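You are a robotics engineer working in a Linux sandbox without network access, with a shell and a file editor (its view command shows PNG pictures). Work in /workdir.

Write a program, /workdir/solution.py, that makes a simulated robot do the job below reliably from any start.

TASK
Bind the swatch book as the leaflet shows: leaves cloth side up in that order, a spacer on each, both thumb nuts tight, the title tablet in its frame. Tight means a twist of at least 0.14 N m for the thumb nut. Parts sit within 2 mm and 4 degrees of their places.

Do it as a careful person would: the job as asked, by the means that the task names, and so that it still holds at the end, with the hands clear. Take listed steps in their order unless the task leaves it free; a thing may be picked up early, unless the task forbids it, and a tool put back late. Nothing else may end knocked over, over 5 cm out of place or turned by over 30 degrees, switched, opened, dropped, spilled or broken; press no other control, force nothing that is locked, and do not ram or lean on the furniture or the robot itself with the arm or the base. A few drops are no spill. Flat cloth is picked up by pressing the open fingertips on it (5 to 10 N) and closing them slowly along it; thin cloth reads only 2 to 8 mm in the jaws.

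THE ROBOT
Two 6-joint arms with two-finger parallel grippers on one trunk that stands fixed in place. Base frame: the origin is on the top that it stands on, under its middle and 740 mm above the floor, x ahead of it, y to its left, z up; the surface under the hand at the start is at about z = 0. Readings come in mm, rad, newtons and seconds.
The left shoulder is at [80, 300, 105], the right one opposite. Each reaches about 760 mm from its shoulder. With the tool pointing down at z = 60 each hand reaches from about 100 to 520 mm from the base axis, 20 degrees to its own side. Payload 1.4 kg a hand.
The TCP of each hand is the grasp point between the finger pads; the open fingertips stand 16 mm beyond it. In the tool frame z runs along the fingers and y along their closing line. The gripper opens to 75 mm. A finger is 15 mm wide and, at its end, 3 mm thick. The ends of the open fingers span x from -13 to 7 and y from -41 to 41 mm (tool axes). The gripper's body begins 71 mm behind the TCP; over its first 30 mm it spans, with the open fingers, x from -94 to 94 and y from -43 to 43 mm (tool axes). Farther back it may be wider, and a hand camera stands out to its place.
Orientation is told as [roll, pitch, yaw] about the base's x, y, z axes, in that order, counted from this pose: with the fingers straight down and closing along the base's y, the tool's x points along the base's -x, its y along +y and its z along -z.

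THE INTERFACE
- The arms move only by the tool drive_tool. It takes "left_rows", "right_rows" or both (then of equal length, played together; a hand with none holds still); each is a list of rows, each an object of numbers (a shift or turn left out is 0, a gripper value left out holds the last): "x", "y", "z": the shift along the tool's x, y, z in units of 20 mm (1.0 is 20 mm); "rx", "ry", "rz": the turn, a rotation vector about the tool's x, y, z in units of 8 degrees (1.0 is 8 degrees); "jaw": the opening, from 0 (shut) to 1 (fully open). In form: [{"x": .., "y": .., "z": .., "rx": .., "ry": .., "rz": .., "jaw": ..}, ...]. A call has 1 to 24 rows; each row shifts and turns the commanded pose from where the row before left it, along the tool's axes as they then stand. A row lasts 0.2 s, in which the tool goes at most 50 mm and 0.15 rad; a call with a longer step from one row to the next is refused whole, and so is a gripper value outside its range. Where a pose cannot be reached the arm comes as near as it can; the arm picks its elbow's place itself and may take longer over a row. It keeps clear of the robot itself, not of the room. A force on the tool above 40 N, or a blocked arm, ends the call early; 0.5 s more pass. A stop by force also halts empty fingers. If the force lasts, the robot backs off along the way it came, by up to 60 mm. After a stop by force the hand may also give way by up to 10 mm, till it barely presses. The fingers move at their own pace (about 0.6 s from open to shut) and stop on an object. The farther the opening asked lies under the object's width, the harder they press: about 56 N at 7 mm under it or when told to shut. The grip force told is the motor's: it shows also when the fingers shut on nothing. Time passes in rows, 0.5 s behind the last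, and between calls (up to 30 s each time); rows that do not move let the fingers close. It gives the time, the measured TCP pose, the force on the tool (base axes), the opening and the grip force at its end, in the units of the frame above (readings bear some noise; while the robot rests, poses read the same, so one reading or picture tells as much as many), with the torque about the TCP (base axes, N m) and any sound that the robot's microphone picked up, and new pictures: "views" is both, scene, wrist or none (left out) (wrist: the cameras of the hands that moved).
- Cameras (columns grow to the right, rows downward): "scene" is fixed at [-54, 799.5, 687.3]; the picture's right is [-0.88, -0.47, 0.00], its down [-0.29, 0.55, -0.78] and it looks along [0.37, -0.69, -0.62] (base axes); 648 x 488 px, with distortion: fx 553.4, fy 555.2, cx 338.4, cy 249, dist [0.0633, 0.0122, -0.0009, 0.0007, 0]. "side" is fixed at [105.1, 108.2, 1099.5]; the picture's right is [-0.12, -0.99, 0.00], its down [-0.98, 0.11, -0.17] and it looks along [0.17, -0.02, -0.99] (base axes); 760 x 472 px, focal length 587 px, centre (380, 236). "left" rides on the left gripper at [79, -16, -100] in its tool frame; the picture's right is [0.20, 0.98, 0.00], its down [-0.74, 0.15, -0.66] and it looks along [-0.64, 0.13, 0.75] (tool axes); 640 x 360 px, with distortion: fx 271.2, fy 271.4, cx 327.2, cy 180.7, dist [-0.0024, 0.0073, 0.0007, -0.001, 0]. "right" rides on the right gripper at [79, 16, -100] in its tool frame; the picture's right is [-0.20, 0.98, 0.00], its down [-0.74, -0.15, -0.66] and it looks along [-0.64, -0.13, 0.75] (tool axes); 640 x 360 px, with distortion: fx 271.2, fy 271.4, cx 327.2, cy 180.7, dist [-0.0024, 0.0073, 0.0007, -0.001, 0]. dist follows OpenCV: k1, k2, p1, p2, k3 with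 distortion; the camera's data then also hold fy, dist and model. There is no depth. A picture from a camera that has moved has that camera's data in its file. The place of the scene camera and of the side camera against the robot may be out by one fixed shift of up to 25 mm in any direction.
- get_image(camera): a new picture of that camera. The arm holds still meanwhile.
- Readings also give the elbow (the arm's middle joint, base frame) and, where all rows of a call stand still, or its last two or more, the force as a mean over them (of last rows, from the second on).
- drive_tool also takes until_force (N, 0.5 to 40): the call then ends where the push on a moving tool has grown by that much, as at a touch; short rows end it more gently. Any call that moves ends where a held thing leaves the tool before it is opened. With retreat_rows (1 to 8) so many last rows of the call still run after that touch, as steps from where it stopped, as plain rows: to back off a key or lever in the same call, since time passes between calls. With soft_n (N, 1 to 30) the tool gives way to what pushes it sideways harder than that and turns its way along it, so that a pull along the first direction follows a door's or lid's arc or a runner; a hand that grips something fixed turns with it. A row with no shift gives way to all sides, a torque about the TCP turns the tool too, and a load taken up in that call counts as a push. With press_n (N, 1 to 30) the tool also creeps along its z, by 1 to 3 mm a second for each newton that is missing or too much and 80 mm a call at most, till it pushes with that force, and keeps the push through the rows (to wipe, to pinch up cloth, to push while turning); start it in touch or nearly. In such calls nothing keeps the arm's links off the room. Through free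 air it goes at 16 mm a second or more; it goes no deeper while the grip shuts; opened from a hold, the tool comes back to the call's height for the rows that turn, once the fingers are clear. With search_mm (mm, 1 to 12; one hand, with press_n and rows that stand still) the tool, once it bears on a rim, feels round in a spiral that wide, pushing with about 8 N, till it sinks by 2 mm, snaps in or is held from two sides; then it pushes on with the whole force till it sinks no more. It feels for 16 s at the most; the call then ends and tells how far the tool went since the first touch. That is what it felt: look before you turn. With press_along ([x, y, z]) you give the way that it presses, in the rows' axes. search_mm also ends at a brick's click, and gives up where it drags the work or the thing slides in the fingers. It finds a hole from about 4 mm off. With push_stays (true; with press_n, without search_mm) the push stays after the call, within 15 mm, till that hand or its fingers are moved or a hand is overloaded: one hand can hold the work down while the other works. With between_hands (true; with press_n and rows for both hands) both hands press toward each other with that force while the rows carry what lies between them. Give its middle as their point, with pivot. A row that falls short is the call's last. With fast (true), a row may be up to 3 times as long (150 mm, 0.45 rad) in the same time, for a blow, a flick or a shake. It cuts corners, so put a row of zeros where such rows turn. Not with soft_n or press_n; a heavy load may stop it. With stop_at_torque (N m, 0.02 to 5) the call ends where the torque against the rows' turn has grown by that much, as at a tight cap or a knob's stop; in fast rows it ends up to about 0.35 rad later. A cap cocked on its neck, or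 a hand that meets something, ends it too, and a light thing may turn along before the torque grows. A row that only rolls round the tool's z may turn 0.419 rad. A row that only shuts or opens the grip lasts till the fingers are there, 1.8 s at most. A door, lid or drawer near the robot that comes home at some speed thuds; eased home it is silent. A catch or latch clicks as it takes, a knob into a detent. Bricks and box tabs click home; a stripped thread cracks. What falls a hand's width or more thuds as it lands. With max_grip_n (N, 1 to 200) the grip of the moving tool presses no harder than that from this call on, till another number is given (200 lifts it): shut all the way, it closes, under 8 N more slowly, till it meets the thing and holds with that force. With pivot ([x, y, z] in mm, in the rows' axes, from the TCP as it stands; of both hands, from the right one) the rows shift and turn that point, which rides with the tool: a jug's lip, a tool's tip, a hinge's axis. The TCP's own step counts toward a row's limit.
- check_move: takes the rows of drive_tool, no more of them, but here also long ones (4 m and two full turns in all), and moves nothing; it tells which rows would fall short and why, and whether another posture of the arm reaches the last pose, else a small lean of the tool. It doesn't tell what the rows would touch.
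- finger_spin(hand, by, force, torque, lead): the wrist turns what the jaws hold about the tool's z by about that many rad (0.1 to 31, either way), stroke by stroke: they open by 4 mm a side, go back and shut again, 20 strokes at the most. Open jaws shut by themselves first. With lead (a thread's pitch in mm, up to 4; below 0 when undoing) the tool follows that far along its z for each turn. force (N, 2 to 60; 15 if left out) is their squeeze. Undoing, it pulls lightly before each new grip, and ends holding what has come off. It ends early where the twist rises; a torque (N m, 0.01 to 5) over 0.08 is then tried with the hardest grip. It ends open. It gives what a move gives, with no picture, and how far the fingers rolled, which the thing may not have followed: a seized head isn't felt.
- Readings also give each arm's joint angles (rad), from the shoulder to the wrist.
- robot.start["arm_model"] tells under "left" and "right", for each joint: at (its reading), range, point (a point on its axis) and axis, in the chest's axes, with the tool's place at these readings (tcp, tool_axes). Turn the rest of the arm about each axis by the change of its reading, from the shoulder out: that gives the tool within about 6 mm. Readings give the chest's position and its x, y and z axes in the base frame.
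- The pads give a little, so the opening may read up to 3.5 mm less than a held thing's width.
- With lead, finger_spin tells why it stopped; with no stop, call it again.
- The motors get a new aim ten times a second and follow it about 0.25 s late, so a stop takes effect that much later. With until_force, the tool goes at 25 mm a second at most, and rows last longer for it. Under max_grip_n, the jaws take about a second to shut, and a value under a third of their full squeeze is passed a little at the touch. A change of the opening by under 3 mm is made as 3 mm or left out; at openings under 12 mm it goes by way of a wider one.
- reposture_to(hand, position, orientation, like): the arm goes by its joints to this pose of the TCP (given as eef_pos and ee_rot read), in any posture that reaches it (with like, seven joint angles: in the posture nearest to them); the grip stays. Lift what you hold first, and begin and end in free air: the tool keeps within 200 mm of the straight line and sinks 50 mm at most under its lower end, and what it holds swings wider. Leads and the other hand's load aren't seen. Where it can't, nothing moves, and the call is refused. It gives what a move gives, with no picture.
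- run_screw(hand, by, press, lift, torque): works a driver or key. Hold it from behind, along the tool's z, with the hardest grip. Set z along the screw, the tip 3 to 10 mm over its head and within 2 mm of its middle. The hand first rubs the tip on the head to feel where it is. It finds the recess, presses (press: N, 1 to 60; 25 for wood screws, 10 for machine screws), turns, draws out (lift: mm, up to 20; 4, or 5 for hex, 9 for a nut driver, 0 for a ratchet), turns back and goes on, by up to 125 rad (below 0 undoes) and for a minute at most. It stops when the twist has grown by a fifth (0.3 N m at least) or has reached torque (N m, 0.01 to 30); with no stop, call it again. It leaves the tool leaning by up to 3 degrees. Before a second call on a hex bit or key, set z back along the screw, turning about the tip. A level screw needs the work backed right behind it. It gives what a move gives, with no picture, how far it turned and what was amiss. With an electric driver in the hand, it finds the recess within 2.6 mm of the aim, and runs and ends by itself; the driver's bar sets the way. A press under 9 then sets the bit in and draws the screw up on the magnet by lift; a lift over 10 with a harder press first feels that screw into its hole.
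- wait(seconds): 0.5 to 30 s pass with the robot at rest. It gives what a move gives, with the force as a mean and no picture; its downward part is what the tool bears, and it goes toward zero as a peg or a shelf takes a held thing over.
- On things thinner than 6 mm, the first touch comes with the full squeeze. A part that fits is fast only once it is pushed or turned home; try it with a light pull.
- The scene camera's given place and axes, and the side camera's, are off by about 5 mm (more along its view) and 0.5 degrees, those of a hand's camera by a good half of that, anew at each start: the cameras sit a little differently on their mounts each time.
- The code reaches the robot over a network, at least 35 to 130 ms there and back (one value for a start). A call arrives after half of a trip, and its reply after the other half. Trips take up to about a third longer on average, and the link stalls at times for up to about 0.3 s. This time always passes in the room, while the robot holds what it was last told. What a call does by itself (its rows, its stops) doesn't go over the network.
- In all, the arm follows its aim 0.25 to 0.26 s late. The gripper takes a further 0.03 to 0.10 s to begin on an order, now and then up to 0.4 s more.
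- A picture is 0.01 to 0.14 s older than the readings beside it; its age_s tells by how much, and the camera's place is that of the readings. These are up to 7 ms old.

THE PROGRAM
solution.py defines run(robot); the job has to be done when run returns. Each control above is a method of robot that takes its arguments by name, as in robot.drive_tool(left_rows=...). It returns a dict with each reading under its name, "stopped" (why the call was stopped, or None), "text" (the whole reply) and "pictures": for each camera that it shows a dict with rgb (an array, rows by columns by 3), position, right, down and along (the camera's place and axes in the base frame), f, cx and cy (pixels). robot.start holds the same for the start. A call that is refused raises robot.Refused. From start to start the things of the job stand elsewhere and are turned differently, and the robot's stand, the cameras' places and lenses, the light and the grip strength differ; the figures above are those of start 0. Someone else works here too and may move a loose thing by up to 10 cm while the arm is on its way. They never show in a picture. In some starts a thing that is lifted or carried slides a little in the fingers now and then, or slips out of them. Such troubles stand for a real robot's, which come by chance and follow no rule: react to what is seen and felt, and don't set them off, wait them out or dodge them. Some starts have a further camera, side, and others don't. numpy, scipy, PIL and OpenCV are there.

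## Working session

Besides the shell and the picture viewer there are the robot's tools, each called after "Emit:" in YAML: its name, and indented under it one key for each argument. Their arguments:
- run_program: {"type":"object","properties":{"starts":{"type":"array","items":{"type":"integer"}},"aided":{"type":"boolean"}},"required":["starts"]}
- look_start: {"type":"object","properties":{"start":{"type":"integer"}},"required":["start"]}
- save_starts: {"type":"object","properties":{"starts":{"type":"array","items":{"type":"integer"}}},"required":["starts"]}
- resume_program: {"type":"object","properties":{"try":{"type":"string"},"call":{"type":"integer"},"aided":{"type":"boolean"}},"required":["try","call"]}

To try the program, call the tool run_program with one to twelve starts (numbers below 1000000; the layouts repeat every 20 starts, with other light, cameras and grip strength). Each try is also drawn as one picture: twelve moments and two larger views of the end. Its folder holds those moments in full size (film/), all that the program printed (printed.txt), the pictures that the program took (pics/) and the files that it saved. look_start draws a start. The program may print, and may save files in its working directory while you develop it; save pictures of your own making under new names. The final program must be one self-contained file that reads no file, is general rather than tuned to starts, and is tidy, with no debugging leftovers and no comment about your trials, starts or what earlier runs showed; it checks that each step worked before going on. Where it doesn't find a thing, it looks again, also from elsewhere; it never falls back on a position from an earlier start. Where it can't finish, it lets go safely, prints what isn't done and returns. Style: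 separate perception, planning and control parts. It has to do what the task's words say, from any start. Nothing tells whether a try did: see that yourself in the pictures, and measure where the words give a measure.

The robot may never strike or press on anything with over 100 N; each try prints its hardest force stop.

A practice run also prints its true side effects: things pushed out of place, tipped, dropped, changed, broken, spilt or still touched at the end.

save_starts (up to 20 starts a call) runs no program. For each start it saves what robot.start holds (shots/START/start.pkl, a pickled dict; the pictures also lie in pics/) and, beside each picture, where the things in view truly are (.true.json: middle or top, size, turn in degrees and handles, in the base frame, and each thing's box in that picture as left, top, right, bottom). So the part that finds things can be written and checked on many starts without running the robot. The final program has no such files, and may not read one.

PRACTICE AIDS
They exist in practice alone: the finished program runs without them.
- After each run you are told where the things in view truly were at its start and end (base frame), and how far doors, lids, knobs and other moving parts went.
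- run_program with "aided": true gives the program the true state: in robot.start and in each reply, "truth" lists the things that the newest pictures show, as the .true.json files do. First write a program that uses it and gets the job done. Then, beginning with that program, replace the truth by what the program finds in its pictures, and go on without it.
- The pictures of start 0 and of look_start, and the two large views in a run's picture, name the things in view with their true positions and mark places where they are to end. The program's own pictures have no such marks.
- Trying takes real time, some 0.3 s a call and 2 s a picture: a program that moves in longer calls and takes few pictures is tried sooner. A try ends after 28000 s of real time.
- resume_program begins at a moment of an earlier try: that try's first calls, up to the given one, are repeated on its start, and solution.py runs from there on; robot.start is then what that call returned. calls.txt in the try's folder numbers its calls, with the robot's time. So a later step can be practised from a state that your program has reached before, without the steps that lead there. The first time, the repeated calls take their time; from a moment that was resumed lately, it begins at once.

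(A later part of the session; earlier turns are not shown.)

```bash
cd /workdir && cat src/6_arm.py
```

```text
# ======================================================================================================
# Control: one arm
# ======================================================================================================

STILL = {"x": 0.0}


def camera_pose(data):
    axes = np.stack([data["right"], data["down"], data["along"]], axis=1)
    return pose(Rotation.from_matrix(axes).as_matrix(), data["position"])


def row_between(start, end):
    step = inverse(start) @ end
    values = np.r_[step[:3, 3] / 20, turn_vector(step[:3, :3]) / (8 * DEG)]
    return dict(zip(("x", "y", "z", "rx", "ry", "rz"), values.tolist()))


def rows_along(poses, pace):
    """Rows through these poses, each at most pace mm long."""
    rows = []
    for start, end in zip(poses, poses[1:]):
        twist = twist_between(start, end)
        count = int(max(length(twist[:3]) / pace, length(twist[3:]) / min(0.13, pace / 100))) + 1
        steps = [nudged(start, twist * k / count) for k in range(count + 1)]
        rows += [row_between(a, b) for a, b in zip(steps, steps[1:])]
    return rows


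class Arm:
    """An arm with its gripper and camera. Its poses are true ones, as far as the calibration knows."""

    def __init__(self, robot, side):
        self.robot, self.side = robot, side
        self.chain = Chain(robot.start["arm_model"][side], np.array(robot.start["chest position"]))
        self.calibration = Calibration(self.chain)
        self.load, self.grip = None, None  # the held body and its pose in the tool's frame
        self.bite = 0.0  # the opening at which the jaws took it
        self.note(robot.start)
        self.mount = self.told_mount = inverse(self.read_pose) @ camera_pose(robot.start["pictures"][side])

    def note(self, reply):
        """Takes in the readings of a reply."""
        reading = {key[len(self.side) + 1:]: value for key, value in reply.items() if key.startswith(self.side)}
        self.reply = reply
        self.opening, self.joints = reading["gripper_width"], np.array(reading["joint angles"])[JOINTS]
        self.note_pose(pose(Rotation.from_euler("xyz", reading["ee_rot"]).as_matrix() @ FINGERS_DOWN, reading["eef_pos"]))

    def note_pose(self, read_pose):
        joints = self.chain.solve(read_pose, self.joints)
        self.read_pose, self.joints = read_pose, self.joints if joints is None else joints
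        if self.load:
            self.load.pose = self.pose @ self.grip

    @property
    def pose(self):
        return self.calibration.tool(self.joints)

    @property
    def foot(self):
        return self.chain.points[0] + self.calibration.state[6:9]

    def bearing(self, point):
        return np.arctan2(*(point - self.foot)[1::-1])

    def reaches(self, target, margin=0.06):
        joints = self.calibration.joints_for(target)
        return joints is not None and self.chain.margin(joints) > margin

    def joints_for(self, target):
        joints = self.calibration.joints_for(target)
        if joints is None or self.chain.margin(joints) < -0.01:
            raise Trouble(f"the {self.side} arm does not reach {target[:3, 3].round()}")
        return joints

    def drive(self, rows, **options):
        """Plays rows; tells whether they ran to their end."""
        for first in range(0, len(rows), 24):
            self.note(self.robot.drive_tool(**{self.side + "_rows": rows[first:first + 24]}, **options))
            if self.load and self.opening < self.bite - 6:
                raise Lost(self.forget_load(), "slipped out of the fingers")
            if self.reply["stopped"]:
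                return False
        return True

    def move(self, target, pace=25.0, **options):
        """Goes straight to a pose."""
        goal = self.chain.forward(self.joints_for(target))[0]
        return self.drive(rows_along([self.read_pose, goal], pace) + [STILL], **options)

    def lifted(self, tool, height):
        """A pose, raised till fingertips and load are above a height."""
        points = [(x, y, FINGERTIP) for x in (-13, 7) for y in (-41, 41)]
        points = np.vstack([points, carry(self.grip, self.load.skeleton)]) if self.load else points
        return shifted(tool, UP * max(0.0, height - carry(tool, points)[:, 2].min()))

    def swing(self, target, height):
        """Goes to a pose by turning all joints evenly, above a height."""
        goal = self.joints_for(target)
        count = int(np.abs(goal - self.joints).max() / 0.07) + 1
        path = [self.read_pose]
        for joints in np.linspace(self.joints, goal, count + 1)[1:]:
            tool = self.calibration.tool(joints)
            path.append(shifted(self.chain.forward(joints)[0], (self.lifted(tool, height) - tool)[:3, 3]))
        return self.drive(rows_along(path, 45.0))

    def settle(self, target, tolerance=1.0, tries=4):
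        """Moves to a pose and corrects what the soft joints leave over."""
        for _ in range(tries):
            error = twist_between(self.pose, target)
            if max(length(error[:2]), abs(error[2]) / 2, length(error[3:]) / DEG) < tolerance:
                break
            self.move(target)

    def home_in(self, target, tolerance=0.35, tries=6):
        """Comes to rest right on a pose. Each try comes in from above in the same way, so that the joints' friction
        leaves the same error each time."""
        joints = self.joints_for(target)
        lift = self.joints_for(shifted(target, UP * 5)) - joints
        goal, above = (self.chain.forward(angles)[0] for angles in (joints, joints + lift + np.copysign(0.007, lift)))
        for _ in range(tries):
            self.drive(rows_along([self.read_pose, above, goal], 4) + [STILL])
            error = twist_between(self.pose, target)
            if max(length(error[:2]), abs(error[2]) / 3, length(error[3:]) / DEG / 1.2) < tolerance:
                break

    def shift(self, vector, pace=15.0):
        """Shifts the command, whether or not the hand can follow."""
        return self.move(shifted(self.pose, vector), pace)

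    def set_jaws(self, opening, force=200):
        self.drive([{"jaw": float(np.clip(opening / FULL_OPENING, 0, 1))}], max_grip_n=force)

    def roll(self, angle, pace=0.4, **options):
        """Turns the wrist alone, clockwise as seen from behind the fingers."""
        count = int(abs(angle) / pace) + 1
        return self.drive([{"rz": float(angle / count / (8 * DEG))}] * count, **options)

    def twist(self):
        """The steady torque against a clockwise turn of fingers that point down, the wrist's friction included."""
        self.drive([STILL] * 6)
        readings = [self.reply[self.side + "_ft_torque"][2]]
        for _ in range(2):
            self.drive([STILL] * 3)
            readings.append(self.reply[self.side + "_ft_torque"][2])
        return np.mean(readings)

    def hold(self, part):
        self.load, self.grip, self.bite = part, inverse(self.pose) @ part.pose, self.opening
        self.grip = shifted(self.grip, (0, -carry(self.grip, part.middle)[1], 0))  # the jaws centre it
        part.held = True

    def forget_load(self):
        part, self.load = self.load, None
        part.held = False
        return part

    def snapshot(self):
        data = self.robot.get_image(camera=self.side)["pictures"][self.side]
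        self.note_pose(camera_pose(data) @ inverse(self.told_mount))
        return data

    def calibrate_mount(self):
        """Finds how the camera sits from the fingers that it sees."""
        covariance = np.diag(np.r_[[3.5] * 3, [0.3 * DEG] * 3] ** 2)
        for opening in (30, FULL_OPENING):
            self.set_jaws(opening)
            picture = Picture(self.snapshot(), self.mount)
            picture.covered[int(picture.centre[1] + 0.33 * picture.focal[1]):] = 1
            hand = Body("hand", hand_shape(self.opening), np.eye(4))
            fit = Fit([picture], covariance, [hand])
            fit.search_camera([hand])
            fit.refine()
            self.mount, covariance = picture.pose, fit.covariance + 0.01 * covariance
```

```bash
cd /workdir && cat src/7_handling.py
```

```text
# ======================================================================================================
# Control: handling the parts
# ======================================================================================================

GRIP_FORCE, SPIN_FORCE = 35, 22
TIGHT = 0.19  # N m beyond the twist of a nut that runs free
WRIST_SWING = 1.97
AIMS = ((0, 0), (0.9, 0), (-0.9, 0), (0, 0.8), (0, -0.8), (1.9, 0), (-1.9, 0))  # tried in turn, in the tool's axes

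# Slacks
PLAY = ((0.7, 0.7, 0.3), (0.1, 0.1, 0.4))
ON_POSTS = ((0.5, 0.5, 1.5), (1.0, 1.0, 0.7))
IN_FRAME = ((1.5, 1.5, 1.5), (4.0, 2.0, 2.0))


class Handling:
    """Steps that move parts. Each checks its outcome and raises Trouble where that is wrong."""

    def __init__(self, scene, planner, arms):
        self.scene, self.planner, self.arms = scene, planner, arms

    def rise(self, arm):
        target = arm.lifted(arm.pose, TRAVEL_HEIGHT)
        if target[2, 3] > arm.pose[2, 3] + 3:
            arm.move(target)

    def park(self, arm):
        side = np.sign(arm.foot[1])
        rest = tool_pose((arm.foot[0] + 200, arm.foot[1] + side * 60, 150), side * 0.3)
        if length(arm.pose[:3, 3] - rest[:3, 3]) > 40:
            self.rise(arm)
            arm.swing(rest, TRAVEL_HEIGHT)

    def travel(self, arm, target):
        """Goes over all that stands on the board to above a pose, the other arm out of the way."""
        for other in self.arms:
            if other is not arm:
                self.park(other)
        self.rise(arm)
        if not arm.swing(arm.lifted(target, TRAVEL_HEIGHT), TRAVEL_HEIGHT):
            raise Trouble(f"the {arm.side} arm was stopped on its way")

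    def go_to_view(self, arm, tool):
        self.travel(arm, tool)
        if arm.opening < FULL_OPENING - 4:
            arm.set_jaws(FULL_OPENING)

    def view(self, arm, tool):
        self.go_to_view(arm, tool)
        return self.scene.look(arm)

    def confirm(self, arm, part, slack=NEAR, within=4.0):
        """Looks at a part and measures it; it has to be about where it was thought to be."""
        expected, picture = part.position, self.scene.look(arm)
        if not self.scene.measure([picture], part, slack) or length(part.position - expected) > within:
            raise Lost(part, "is not where it was")
        part.found, part.gone = True, False
        return picture

    def check_load(self, arm):
        picture, load = self.scene.look(arm), arm.load
        if load.support > 0.6 and load.slide > 2.5 if load.kind == "nut" else load.support <= SEEN:
            raise Trouble(f"the {load.name} has slid in the fingers")
        return picture

    def pick(self, arm, part, grip):
        def over(height):
            return shifted(part.pose @ inverse(grip), UP * height)

        self.travel(arm, over(40))
        arm.set_jaws(part.width + JAW_ROOM)
        arm.move(over(40))
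        self.confirm(arm, part)
        arm.settle(over(14), 1.5)
        self.confirm(arm, part)
        arm.settle(over(14), 1.5)
        arm.move(over(0), 8)
        arm.settle(over(0), 0.6, 2)
        arm.set_jaws(0, GRIP_FORCE)
        if not part.width - 4 < arm.opening < part.width + 2:
            arm.set_jaws(part.width + JAW_ROOM)
            raise Lost(part, "was not between the jaws")
        arm.hold(part)
        arm.shift(UP * 20, 10)
        self.check_load(arm)

    def let_go(self, arm, place):
        """Opens the jaws over the place where the load comes to lie, and withdraws."""
        part = arm.forget_load()
        part.pose = place
        arm.set_jaws(part.width + JAW_ROOM)
        arm.shift(UP * 40)
        return part

    def put_down(self, arm, spot):
        def over(height):
            return shifted(self.planner.release_place(arm.load, spot, arm.grip), UP * height) @ inverse(arm.grip)

        self.travel(arm, over(20))
        arm.move(over(20))
        self.scene.look(arm)
        arm.move(over(5), 10)
        arm.settle(over(0.5), 1.0, 2)
        part = self.let_go(arm, spot)
        if tilt(spot) > 2 * DEG or part.kind == "nut":  # it may tip or roll
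            part.lose()
        else:
            self.confirm(arm, part)

    def insert(self, arm, base, rim, depth, is_in):
        """Sinks the load into an opening of a base, or over its posts. At rim, a pose in the base's frame, it first
        meets them. The arm pushes lightly to depth below that, and tries again a little aside till is_in holds for
        the load's pose counted from the rim."""
        def over(height, aside=(0, 0)):
            return shifted(base.pose @ rim, UP * height) @ inverse(arm.grip) @ flat(*aside)

        def look():
            picture = self.check_load(arm)
            if arm.load.kind == "tablet":  # the front cover has some play on the posts
                self.scene.measure([picture], base, PLAY)

        self.travel(arm, over(0))
        look()
        arm.move(over(9))
        arm.settle(over(4), 1.2, 2)
        look()
        for aside in AIMS:
            arm.home_in(over(2.5, aside))
            stroke = arm.load.position[2] - (base.pose @ rim)[2, 3] + depth
            arm.shift(-UP * stroke, 2.5)
            look()
            if is_in(inverse(base.pose @ rim) @ arm.load.pose):
                return
            arm.shift(UP * (stroke + 1), 5)
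        raise Trouble(f"the {arm.load.name} did not go in")

    def thread(self, arm, goal):
        """Slips the held part over the posts, down to its goal."""
        part, base = arm.load, self.scene.back_cover
        rim = inverse(base.pose) @ goal
        self.insert(arm, base, shifted(rim, UP * (POST_TOP - rim[2, 3])), 7,
                    lambda place: carry(place, [(x, 0, 0) for x in POSTS])[:, 2].max() < -3)
        arm.move(shifted(self.planner.release_place(part, goal, arm.grip), UP * 0.5) @ inverse(arm.grip), 8)
        self.let_go(arm, goal)
        picture = self.confirm(arm, part, ON_POSTS)
        if part.position[2] - goal[2, 3] > 1.8:
            raise Trouble(f"the {part.name} hangs on the posts")
        part.pose = flat(*part.position[:2], goal[2, 3], heading(part.pose))
        self.scene.measure([picture], base, base.slack)

    def screw(self, arm, goal):
        """Sets the held nut on its post and turns it tight."""
        base = self.scene.back_cover
        rim = inverse(base.pose) @ goal
        self.insert(arm, base, shifted(rim, UP * (POST_TOP - rim[2, 3])), 5, lambda place: place[2, 3] < -1.2)
        nut = arm.forget_load()
        nut.pose, nut.fitted = goal, True
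        try:
            self.tighten(arm, nut)
        finally:
            arm.set_jaws(nut.width + JAW_ROOM)
            arm.shift(UP * 40)

    def tighten(self, arm, nut):
        """Runs down the nut that the jaws hold, stroke by stroke, and then pulls it tight."""
        idle, turned = [], 0.0
        for _ in range(24):
            start = arm.joints[5]
            ran_free = arm.roll(1.07 * (start + WRIST_SWING), stop_at_torque=0.12)
            turned += start - arm.joints[5]
            if ran_free and len(idle) < 5:
                idle.append(arm.twist())
            if ran_free or arm.joints[5] < -0.7:
                self.regrip(arm, nut)
            if not ran_free and idle and turned > 6 * np.pi and self.pull_tight(arm, np.median(idle)):
                return
        raise Trouble("a nut does not get tight")

    def regrip(self, arm, nut):
        """Lets go of a nut on its post, turns the wrist back and takes the nut again."""
        arm.set_jaws(nut.width + 8)
        arm.roll(1.07 * (arm.joints[5] - WRIST_SWING))
        arm.settle(tool_at_tips(nut.position + UP * 5, tool_yaw(arm.pose), 0), 1.3, 2)
        arm.set_jaws(0, SPIN_FORCE)
        if arm.opening < nut.width - 4:
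            nut.fitted = False
            raise Lost(nut, "has come off its post")

    def pull_tight(self, arm, idle):
        """Turns on in small steps with the hardest grip; tells whether the twist rose far enough."""
        arm.set_jaws(0)
        start, lacking = arm.joints[5], TIGHT
        while lacking > 0 and arm.joints[5] > max(start - 1.2, -WRIST_SWING):
            if not arm.roll(np.clip(lacking, 0.04, 0.12), 0.06):
                break
            lacking = TIGHT - (arm.twist() - idle)
        return lacking <= 0

    def seat(self, arm, goal, cover):
        """Sets the held tablet into its frame."""
        rim = inverse(cover.pose) @ shifted(goal, UP * (FRAME_RIM - FRAME_FLOOR))
        self.insert(arm, cover, rim, 6, lambda place: place[2, 3] < -1.6 and length(place[:2, 3]) < 1.4)
        arm.shift(UP * 1.5, 2.5)
        tablet = self.let_go(arm, goal)
        if not self.is_seated(arm, tablet, goal, cover):
            raise Lost(tablet, "is not seated in its frame")

    def is_seated(self, arm, tablet, goal, cover):
        goal = inverse(cover.pose) @ goal
        pictures = [self.view(*view) for view in self.planner.views_of(tablet.centre, 100, [arm])]
        self.scene.measure(pictures, cover, PLAY)
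        tablet.pose = cover.pose @ goal
        shows = self.scene.measure(pictures, tablet, IN_FRAME)
        error = inverse(cover.pose @ goal) @ tablet.pose
        return shows and length(error[:3, 3]) < 1.6 and length(turn_vector(error[:3, :3])) < 4 * DEG

    def clear(self, arm):
        """After trouble: lays what the arm holds on a free spot, and lifts the hand."""
        self.rise(arm)
        if arm.load:
            part, stance = arm.load, arm.load.pose if arm.load.kind == "nut" else np.eye(4)
            for spot in self.planner.spots(part, 10, pose(stance[:3, :3])):
                if self.planner.can_leave(arm, part, spot, arm.grip):
                    return self.put_down(arm, spot)
            raise Trouble(f"there is no free spot for the {part.name}")
```

```bash
cd /workdir && cat src/8_job.py
```

```text
# ======================================================================================================
# The job
# ======================================================================================================

CARRIES = 10  # for one part, those that fail included


class Job:
    def __init__(self, robot):
        self.arms = [Arm(robot, "left"), Arm(robot, "right")]
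        self.scene = Scene()
        self.finder, self.planner = Finder(self.scene), Planner(self.scene, self.arms)
        self.handling = Handling(self.scene, self.planner, self.arms)
        self.failures = (Trouble, robot.Refused)
        self.order, self.pile = None, []

    def work(self):
        try:
            if not self.order:
                self.survey()
            self.bind()
        except self.failures as failure:
            loose = [part.name for part in self.scene.parts if not part.fitted]
            print(f"Not done: {failure}. Still to be fitted: {', '.join(loose) or 'nothing'}.")
        self.finish()

    def bind(self):
        names = [name for cloth in self.order for name in (f"{cloth} leaf", "spacer")] + ["front cover"]
        for name in names[len(self.pile):]:
            height = BACK_COVER_TOP + sum(part.thickness for part in self.pile)
            self.pile.append(self.mount(name, self.scene.back_cover, flat(z=height), self.handling.thread))
        top = self.pile[-1]
        for post in POSTS[sum(part.fitted for part in self.scene.parts if part.kind == "nut"):]:
            height = BACK_COVER_TOP + sum(part.thickness for part in self.pile)
            self.mount("nut", self.scene.back_cover, flat(post, 0, height), self.handling.screw)
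        self.mount("tablet", top, flat(FRAME_MIDDLE, 0, FRAME_FLOOR), functools.partial(self.handling.seat, cover=top))

    def survey(self):
        """Finds the board with both arms, reads the leaflet and finds the parts."""
        pictures = []
        for arm in self.arms:
            arm.calibrate_mount()
            for tool in self.planner.table_views(arm, FIRST_VIEWS + FURTHER_VIEWS):
                self.handling.go_to_view(arm, tool)
                if self.finder.find_book(arm):
                    break
            else:
                raise Trouble(f"the {arm.side} hand's camera does not find the back cover")
            pictures += [self.handling.view(arm, tool) for tool in self.planner.table_views(arm, FIRST_VIEWS)]
        for view in self.planner.leaflet_views():
            self.order = self.finder.read_leaflet(self.handling.view(*view))
            if self.order:
                return self.search(lambda: all(part.found for part in self.scene.parts), pictures)
        raise Trouble("the leaflet can't be read")

    def search(self, is_done, pictures=()):
        """Looks for missing parts till is_done holds or no view is left: first where they were last seen, then
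        closely where a picture hints at one, then all over the table."""
        pictures, visited = list(pictures), []
        general = [(arm, tool) for arm in self.arms
                   for tool in self.planner.table_views(arm, FURTHER_VIEWS if pictures else FIRST_VIEWS + FURTHER_VIEWS)]
        for part in self.scene.parts:
            if part.gone:
                views = self.planner.views_of(part.centre * (1, 1, 0), 90 if part.kind == "nut" else 150)
                near = [self.handling.view(*view) for view in views]
                self.finder.find_again(near, part)
                pictures, part.gone = pictures + near, False
        while True:
            hints = self.finder.find_parts(pictures)
            if is_done():
                return
            hints = [point for score, _, point in hints if score > (0.25 if general else 0.1)
                     and all(length(point - other) > 30 for other in visited)]
            if hints and len(visited) < 12:
                visited.append(hints[0])
                views = self.planner.views_of(hints[0], 90)
            elif general:
                views = [general.pop(0)]
            else:
                return
            pictures += [self.handling.view(*view) for view in views]

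    def next_part(self, name, last):
        """The loose part of a name to go on with: the last one, or else the one nearest to the mounting arm. Parts that
        have gone are looked for first."""
        def loose():
            return [part for part in self.scene.parts if part.name == name and part.found and not part.fitted]

        gone = [part for part in self.scene.parts if part.gone]
        if gone or not loose():
            self.search(lambda: loose() and all(part.found for part in gone))
        if not loose():
            raise Trouble(f"no {name} is to be seen")
        return min(loose(), key=lambda part: (part is not last, length(part.centre - self.arms[0].foot)))

    def mount(self, name, base, offset, fit):
        """Brings a part of a name to its place on a base, and has it fitted there."""
        part = None
        for _ in range(CARRIES):
            try:
                part, goal = self.next_part(name, part), base.pose @ offset
                if not self.lies_at(part, goal):
                    arm, grip, spot = self.planner.next_carry(part, goal)
                    self.handling.pick(arm, part, grip)
                    if spot is not None:
                        self.handling.put_down(arm, spot)
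                        continue
                    goal = self.planner.goal_for(part, goal, arm.grip)
                    if goal is None:
                        raise Trouble(f"the {name} sits askew in the fingers")
                    fit(arm, goal)
                part.fitted = True
                return part
            except self.failures as failure:
                print(f"Trying again: {failure}.")
                self.clear_hands()
        raise Trouble(f"the {name} could not be fitted")

    def lies_at(self, part, goal):
        """Whether a part has fallen into its place."""
        turns = (0, np.pi) if part.kind == "spacer" else (0,)
        errors = [twist_between(goal @ flat(yaw=yaw), part.pose) for yaw in turns]
        return part.kind != "nut" and any(length(error[:3]) < 1.5 and length(error[3:]) < 3 * DEG for error in errors)

    def clear_hands(self):
        for arm in self.arms:
            try:
                self.handling.clear(arm)
            except self.failures as failure:
                print(f"While clearing the {arm.side} hand: {failure}.")

    def finish(self):
        self.clear_hands()
        for arm in self.arms:
            self.handling.park(arm)


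def run(robot):
    Job(robot).work()
```

```bash
cd /workdir && cat src/2_edges.py src/3a_scene.py
```

```text
# ======================================================================================================
# Perception: fitting bodies and the camera to the edges in a picture
# ======================================================================================================

# Relative changes of R, G and B as brightness and two hues; shadows hardly change the hues.
OPPONENT = np.array([[1 / 3, 1 / 3, 1 / 3], [0.9, 0.0, -0.9], [-0.5, 1.0, -0.5]])
LIGHTINGS = ((0.4, 1.0), (0.9, 1.0), (0.7, 0.45))  # how bright upright faces, and a held body, may be
FARTHEST = 600.0  # edges beyond this distance are not used
GAMMA = 1.7  # edges blur evenly in RGB values raised to this power


class Picture:
    """A hand camera's picture. Its pose has x to the right, y down and z along the view."""

    def __init__(self, data, place):
        self.rgb = data["rgb"].astype(np.float32)
        self.focal = np.array([data["f"], data.get("fy", data["f"])])
        self.centre = np.array([data["cx"], data["cy"]])
        self.distortion = np.array(data.get("dist", np.zeros(5)), float)
        self.pose = place
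        self.covered = np.zeros(self.rgb.shape[:2], np.uint8)
        self.plan = None

    @property
    def eye(self):
        return self.pose[:3, 3]

    def project(self, points):
        """Pixels of points; those behind the camera or far aside land outside the picture."""
        local = (points - self.eye) @ self.pose[:3, :3]
        depth = np.maximum(local[..., 2], 1e-3)
        x, y = np.clip(local[..., 0] / depth, -2, 2), np.clip(local[..., 1] / depth, -2, 2)
        k1, k2, p1, p2, k3 = self.distortion
        r2 = x * x + y * y
        gain = 1 + r2 * (k1 + r2 * (k2 + r2 * k3))
        bent = [x * gain + 2 * p1 * x * y + p2 * (r2 + 2 * x * x), y * gain + p1 * (r2 + 2 * y * y) + 2 * p2 * x * y]
        return np.stack(bent, axis=-1) * self.focal + self.centre

    def cover(self, body, margin):
        """Marks the pixels that a body, the hand, takes up."""
        self.covered[:] = 0
        for solid in body.shape:
            outline = cv2.convexHull(self.project(carry(body.pose, solid.corners)).round().astype(np.int32))
            cv2.fillConvexPoly(self.covered, outline, 1)
        self.covered = cv2.dilate(self.covered, np.ones((2 * margin + 1,) * 2, np.uint8))

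    def shows(self, pixels, border=3):
        size = np.array(self.covered.shape[::-1])
        inside = np.all((pixels >= border) & (pixels <= size - 1 - border), axis=-1)
        nearest = np.clip(pixels, 0, size - 1).astype(int)
        return inside & (self.covered[nearest[..., 1], nearest[..., 0]] == 0)

    def shows_well(self, body, distance):
        return length(body.centre - self.eye) < distance and self.shows(self.project(body.points())).mean() > 0.6

    def colours(self, pixels):
        """Colours at a two-dimensional array of pixels."""
        pixels = pixels.astype(np.float32)
        return cv2.remap(self.rgb, pixels[..., 0], pixels[..., 1], cv2.INTER_LINEAR, borderMode=cv2.BORDER_REPLICATE)


def cast_rays(bodies, eye, targets):
    """What the rays through the targets meet: the share of the way to it, its colour, if it is upright and held."""
    rays = targets - eye
    way = np.full(len(rays), np.inf)
    colour = np.tile(np.array(COLOURS["table"], float), (len(rays), 1))
    upright, held = np.zeros((2, len(rays)), bool)
    for body in bodies:
        local_eye, local_rays = carry(inverse(body.pose), eye), rays @ body.pose[:3, :3]
        for solid in body.shape:
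            normals = solid.planes[:, :3]
            speed = local_rays @ normals.T
            crossing = -(normals @ local_eye + solid.planes[:, 3]) / np.where(speed == 0, 1e-12, speed)
            entries = np.where(speed < 0, crossing, -np.inf)
            entry, leave = entries.max(axis=1), np.where(speed >= 0, crossing, np.inf).min(axis=1)
            hit = (entry > 0) & (entry < leave) & (entry < way)
            way[hit], colour[hit], held[hit] = entry[hit], COLOURS[solid.colour], body.held
            upright[hit] = (normals @ body.pose[2, :3])[entries[hit].argmax(axis=1)] < 0.5
    return way, colour, upright, held


def edge_points(picture, body, spacing):
    """Points on a body's edges, about spacing pixels apart, and the edges' directions there."""
    eye = carry(inverse(body.pose), picture.eye)
    segments = carry(body.pose, np.vstack([solid.edges(eye) for solid in body.shape if solid.sharp]))
    spans = segments[:, 1] - segments[:, 0]
    sizes = length(spans)
    counts = np.where(sizes < 4, 1, sizes - 2).astype(int) * (sizes > 0.7)
    index = np.repeat(np.arange(len(segments)), counts)
    along = np.arange(len(index)) - np.repeat(np.cumsum(counts) - counts / 2 - 0.5, counts)
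    directions = unit(spans)[index]
    points = segments.mean(axis=1)[index] + along[:, None] * directions
    pixels = picture.project(points)
    steps = np.minimum(length(np.diff(pixels, axis=0, prepend=pixels[:1])), spacing)
    keep = np.diff(np.cumsum(steps) // spacing, prepend=-1) > 0
    keep &= picture.shows(pixels) & (length(points - picture.eye) < FARTHEST)
    return points[keep], directions[keep]


def visible_edges(picture, bodies, scene, spacing):
    """For points on the edges that should show: where they are, whose they are, their colour steps under each
    lighting, their pixels, the normals there, and how many pixels a shift moves them along these."""
    found = [edge_points(picture, body, spacing * min(1.0, body.size / 60)) for body in bodies]
    owner = np.concatenate([np.full(len(points), k) for k, (points, _) in enumerate(found)])
    points, directions = (np.vstack(column) for column in zip(*found))
    distance = length(points - picture.eye)
    aside = unit(np.cross(points - picture.eye, directions)) * (0.8 * distance / picture.focal[0])[:, None]
    met = cast_rays(scene, picture.eye, np.vstack([points, points + aside, points - aside]))
    way, colour, upright, held = (value.reshape(3, len(points), *value.shape[1:]) for value in met)
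    steps = []
    for side_light, hand_light in LIGHTINGS:
        _, ahead, behind = colour * (np.where(upright, side_light, 1.0) * np.where(held, hand_light, 1.0))[..., None]
        steps.append((ahead - behind) / ((ahead + behind) / 2 + 8) @ OPPONENT.T)
    steps = np.stack(steps, axis=1)
    mirrored = np.all(colour[1:] == COLOURS["brass"], axis=(0, 2))  # brass on brass shows only reflections
    keep = ((1 - way[0]) * distance < 0.15) & (length(steps).max(axis=1) > 0.12) & ~mirrored
    points = points[keep]
    pixels = picture.project(points)
    slopes = np.stack([picture.project(points + 0.01 * axis) - pixels for axis in np.eye(3)], axis=1) / 0.01
    normals = unit(np.einsum("nij,ni->nj", slopes, directions[keep]))[:, ::-1] * (-1, 1)
    normals *= np.sign(np.einsum("nij,ni,nj->n", slopes, aside[keep], normals))[:, None]
    return points, owner[keep], steps[keep], pixels, normals, np.einsum("nij,nj->ni", slopes, normals)


class Outline:
    """The edges of some bodies as they should show in some pictures."""

    def __init__(self, pictures, bodies, scene, spacing=5):
        views = [visible_edges(picture, bodies, scene, spacing) for picture in pictures]
        self.views = [(picture, *view[3:5]) for picture, view in zip(pictures, views) if len(view[0])]
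        self.points, self.owner, self.steps, self.pixels, _, self.gains = map(np.concatenate, zip(*views))
        self.sure = length(self.steps).min(axis=1) > 0.15

    def motion(self, origin):
        """How far each point moves across its edge, in pixels, for a twist about origin."""
        return np.hstack([self.gains, np.cross(self.points - origin, self.gains)])

    def evidence(self, reach, step):
        """Offsets across the edges, and how much of the expected colour step is seen at each."""
        offsets = np.arange(-reach - 3, reach + 3 + step / 2, step)
        profiles, shown = [], []
        for picture, pixels, normals in self.views:
            line = pixels[:, None] + offsets[:, None] * normals[:, None]
            tangents = normals[:, None, ::-1] * (1, -1)
            profiles.append(np.mean([picture.colours(line + k * tangents) for k in (-2, -1, 0, 1, 2)], axis=0))
            shown.append(picture.shows(line, border=1))
        profile = (np.concatenate(profiles) + 8) ** GAMMA
        slope = gaussian_filter1d(profile, 0.7 / step, axis=1, order=1) / step / GAMMA
        seen = slope / gaussian_filter1d(profile, 3 / step, axis=1) @ OPPONENT.T / 0.36
        sizes = np.maximum(length(self.steps), 0.25)
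        share = (np.einsum("nsc,nhc->nsh", seen, unit(self.steps)) / np.minimum(sizes, 0.8)[:, None]).max(axis=2)
        keep = np.abs(offsets) <= reach + 1e-6
        return offsets[keep], (share * np.concatenate(shown))[:, keep]

    def matches(self, reach):
        """The offset of the nearest good edge at each point, and whether there is one."""
        offsets, share = self.evidence(reach, 0.5)
        peaks = (share[:, 1:-1] >= share[:, :-2]) & (share[:, 1:-1] > share[:, 2:])
        merit = peaks * np.minimum(share[:, 1:-1], 1) * np.exp(-0.5 * (offsets[1:-1] / (0.6 * reach)) ** 2)
        best, rows = merit.argmax(axis=1) + 1, np.arange(len(share))
        before, peak, after = share[rows, best - 1], share[rows, best], share[rows, best + 1]
        offset = offsets[best] + 0.25 * (before - after) / np.minimum(before - 2 * peak + after, -1e-6)
        found = (peak > 0.25) & peaks[rows, best - 1]
        return np.where(found, offset, 0.0), found


def search_twist(outline, motion, covariance, rng):
    """The twist that lays the outline on the most edges, by drawing ever closer samples from the prior."""
    width = np.percentile(np.sqrt(np.einsum("ni,ij,nj->n", motion, covariance, motion)), 75)
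    reach = int(np.clip(3 * width + 2, 4, 45))
    _, share = outline.evidence(reach, 1.0)
    share = np.pad(np.clip(2 * share - 0.2, 0, 1), ((0, 0), (1, 1)))
    rows, information = np.arange(len(share)), np.linalg.inv(covariance)
    mean, scatter = np.zeros(6), covariance * 1.5
    for blur in np.geomspace(max(width / 3, 0.8), 0.6, int(5 + min(width, 7))):
        smooth = gaussian_filter1d(share, blur, axis=1, mode="constant") * np.sqrt(blur)
        twists = mean + rng.standard_normal((1500, 6)) @ np.linalg.cholesky(scatter + 1e-5 * covariance).T
        columns = np.clip((twists @ motion.T + reach + 1.5).astype(int), 0, share.shape[1] - 1)
        score = smooth[rows, columns].sum(axis=1) - 0.4 * np.einsum("ki,ij,kj->k", twists, information, twists)
        best = twists[np.argsort(-score)[:40]]
        mean, scatter = best.mean(axis=0), np.cov(best.T) * 1.6
    return mean


class Fit:
    """Moves the bodies with slack, and the camera of the first picture, till the edges agree with the pictures."""

    def __init__(self, pictures, covariance, bodies, scene=None):
        self.pictures, self.picture, self.bodies, self.scene = pictures, pictures[0], bodies, scene or bodies
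        self.rng = np.random.default_rng(0)
        self.camera_prior = self.picture.pose, covariance
        self.priors = {body: (self.own_pose(body), spread(body.pose, *body.slack)) for body in bodies if body.slack}
        self.covariance = covariance
        self.support, self.count = {}, {}

    def own_pose(self, body):
        """A held body's prior rides with the camera."""
        return inverse(self.picture.pose) @ body.pose if body.held else body.pose

    def prior_pose(self, body):
        return self.picture.pose @ self.priors[body][0] if body.held else self.priors[body][0]

    def move_camera(self, twist):
        before = self.picture.pose
        self.picture.pose = nudged(before, twist)
        for body in self.scene:
            if body.held:
                body.pose = self.picture.pose @ inverse(before) @ body.pose

    def search_camera(self, landmarks, scale=1.0):
        outline = Outline(self.pictures, landmarks, self.scene, spacing=8)
        if len(outline.points) >= 15:
            motion = -outline.motion(self.picture.eye)
            self.move_camera(search_twist(outline, motion, self.camera_prior[1] * scale ** 2, self.rng))

    def search_body(self, body, scale=1.0):
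        outline = Outline(self.pictures, [body], self.scene)
        if len(outline.points) >= 8:
            motion = outline.motion(body.position)
            body.pose = nudged(body.pose, search_twist(outline, motion, self.priors[body][1] * scale ** 2, self.rng))

    def refine(self, reaches=(3.0, 2.0, 2.0)):
        """Robust Gauss-Newton steps on all poses together. Notes the share of each body's edges that was seen."""
        free = list(self.priors)
        held = np.array([body.held for body in self.bodies])
        prior = np.zeros((6 + 6 * len(free),) * 2)
        for k, covariance in enumerate([self.camera_prior[1]] + [self.priors[body][1] for body in free]):
            prior[6 * k:6 * k + 6, 6 * k:6 * k + 6] = np.linalg.inv(covariance)
        self.support, self.count = dict.fromkeys(self.bodies, 0.0), dict.fromkeys(self.bodies, 0)
        for reach in reaches:
            outline = Outline(self.pictures, self.bodies, self.scene)
            if len(outline.points) == 0:
                return
            offset, found = outline.matches(reach)
            owned = {body: outline.owner == k for k, body in enumerate(self.bodies)}
            motion = np.hstack([-outline.motion(self.picture.eye) * ~held[outline.owner, None]]
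                               + [outline.motion(body.position) * owned[body][:, None] for body in free])
            pull = prior @ np.concatenate([twist_between(self.picture.pose, self.camera_prior[0])]
                                          + [twist_between(body.pose, self.prior_pose(body)) for body in free])
            step = np.zeros(len(prior))
            for scale in (1.5, 0.8, 0.5, 0.5):
                weight = found / (1 + ((offset - motion @ step) / scale) ** 2) / 0.8 ** 2
                information = motion.T @ (motion * weight[:, None]) + prior
                step = np.linalg.solve(information, motion.T @ (weight * offset) + pull)
            self.move_camera(step[:6])
            for k, body in enumerate(free, start=1):
                body.pose = nudged(body.pose, step[6 * k:6 * k + 6])
            agrees = found & (np.abs(offset - motion @ step) < 1.0)
            for body, mine in owned.items():
                self.count[body] = np.sum(mine & outline.sure)
                self.support[body] = np.sum(mine & outline.sure & agrees) / max(self.count[body], 1)
            self.covariance = np.linalg.inv(information)[:6, :6]


# ======================================================================================================
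# Perception: the scene
# ======================================================================================================

SEEN = 0.5  # the share of a body's edges that has to show
CLOSE, FAR = 270.0, 480.0  # distances from the camera

# Slacks
NEAR = ((3.0, 3.0, 0.05), (0.05, 0.05, 2.5))
GRIPPED = ((0.6, 0.4, 0.6), (0.6, 0.5, 0.5))
SLID = ((0.3, 0.3, 3.0), (0.5, 0.5, 0.01))
SLIPPED = ((4.0, 1.0, 3.0), (3.0, 7.0, 2.0))


@functools.lru_cache(maxsize=None)
def hand_model(opening):
    return Body("hand", hand_shape(opening), np.eye(4))


class Scene:
    """What is known of the things on the table. The binding board anchors it."""

    def __init__(self):
        self.board = self.back_cover = self.leaflet = None
        self.parts = [Part("leaf", cloth) for cloth in CLOTHS]
        self.parts += [Part(kind) for kind in ["front cover"] + ["spacer"] * len(CLOTHS) + ["tablet", "nut", "nut"]]
        self.fixtures = [Body("trunk", [Cylinder(0, 60, (0, 300), "finger")], np.eye(4))]

    def anchor(self, book):
        self.board = Body("board", board_shape(), book)
        self.back_cover = Body("back cover", back_cover_shape(), shifted(book, UP * BOARD_TOP),
                               ((0.3, 0.3, 0.05), (0.05, 0.05, 0.15)))
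        for part in self.parts:
            part.pose = book

    @property
    def bodies(self):
        return [self.board, self.back_cover] + [part for part in self.parts if part.found]

    def enter(self, part, place):
        """Notes where a part lies, and the riser under it if it lies on one."""
        if part.kind == "tablet" and place[:3, 0] @ part.pose[:3, 0] < 0:  # both its ends look alike
            place = place @ flat(yaw=np.pi)
        part.pose, part.found, part.gone = place, True, False
        if abs(place[2, 3] - RISER_TOP) < 1 and self.level_under(part, place) == BOARD_TOP:
            low, high = part.skeleton.min(axis=0), part.skeleton.max(axis=0)
            riser = box((low[0] + 4, high[0] - 4), min(high[1] - 7, 10), (BOARD_TOP - RISER_TOP, -0.5), "block")
            self.fixtures.append(Body("riser", [riser], place))

    def over_board(self, points, inset=0.0):
        x, y, _ = np.moveaxis(carry(inverse(self.board.pose), points), -1, 0)
        return (np.minimum(x - BOARD_X[0], BOARD_X[1] - x) > inset) & (np.minimum(y - BOARD_Y[0], BOARD_Y[1] - y) > inset)

    def floor(self, point):
        return BOARD_TOP * self.over_board(point)

    def level_under(self, part, place):
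        """The height of the highest other thing under a part's middle."""
        others = [body for body in self.bodies if body is not part and not body.held]
        foot = carry(place, part.middle) * (1, 1, 0)
        way = cast_rays(others, foot + UP * 1000, foot[None])[0][0]
        return round(max(0.0, 1000 * (1 - way)), 1)

    def glance(self, arm):
        """A picture with the camera's place as the arm knows it, and the covariance of that."""
        data = arm.snapshot()
        camera, covariance = arm.calibration.expect(arm.joints, arm.mount)
        picture = Picture(data, camera)
        picture.cover(hand_model(round(arm.opening)).at(camera @ inverse(arm.mount)), 3)
        return picture, covariance

    def look(self, arm):
        """Takes a picture, fixes the camera's place from it, measures what the arm holds and notes what has gone."""
        picture, covariance = self.glance(arm)
        guessed = picture.pose
        if arm.load:
            arm.load.pose = guessed @ inverse(arm.mount) @ arm.grip
            self.measure_load(picture, arm.load)
            arm.grip = arm.mount @ inverse(guessed) @ arm.load.pose
        poses = {body: body.pose for body in self.bodies if not body.held}
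        fit = Fit([picture], covariance, list(poses), self.bodies)
        fit.search_camera(list(poses))
        if np.trace(covariance[3:, 3:]) > DEG ** 2:
            fit.search_camera(list(poses), 0.3)
        fit.refine()
        for body, place in poses.items():
            body.pose = place
        if sum(fit.count[body] * (fit.support[body] - 0.45) for body in poses) > 0:
            arm.calibration.learn(arm.joints, arm.mount, picture.pose, fit.covariance)
            for part in self.parts:
                if part in poses and not part.fitted and fit.count[part] > 25 and fit.support[part] < 0.2 \
                        and picture.shows_well(part, 380):
                    part.lose()
        else:
            picture.pose = guessed
        if arm.load:
            arm.load.pose = picture.pose @ inverse(arm.mount) @ arm.grip
        picture.fit = fit
        return picture

    def try_pose(self, pictures, body, place, slack):
        """Fits one body from a guess; gives the share of its edges that then show, and its pose."""
        trial = body.at(place)
        trial.slack = slack
        fit = Fit(pictures, np.eye(6) * 1e-10, [trial], [other for other in self.bodies if other is not body] + [trial])
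        fit.search_body(trial)
        fit.refine()
        return fit.support[trial] * min(1.0, fit.count[trial] / 25), trial.pose

    def measure_load(self, picture, load):
        if load.kind == "nut":  # its distance from the camera hardly shows, so it is only watched for sliding
            load.support, place = self.try_pose([picture], load, load.pose, SLID)
            load.slide = length(place[:3, 3] - load.position)
            return
        firm, slipped = (self.try_pose([picture], load, load.pose, slack) for slack in (GRIPPED, SLIPPED))
        load.support, place = slipped if slipped[0] > firm[0] + 0.1 else firm
        if load.support > SEEN:
            load.pose = place

    def measure(self, pictures, body, slack=NEAR):
        """Updates a body's pose if it shows near it."""
        body.support, place = self.try_pose(pictures, body, body.pose, slack)
        if body.support > SEEN:
            body.pose = place
        return body.support > SEEN
```

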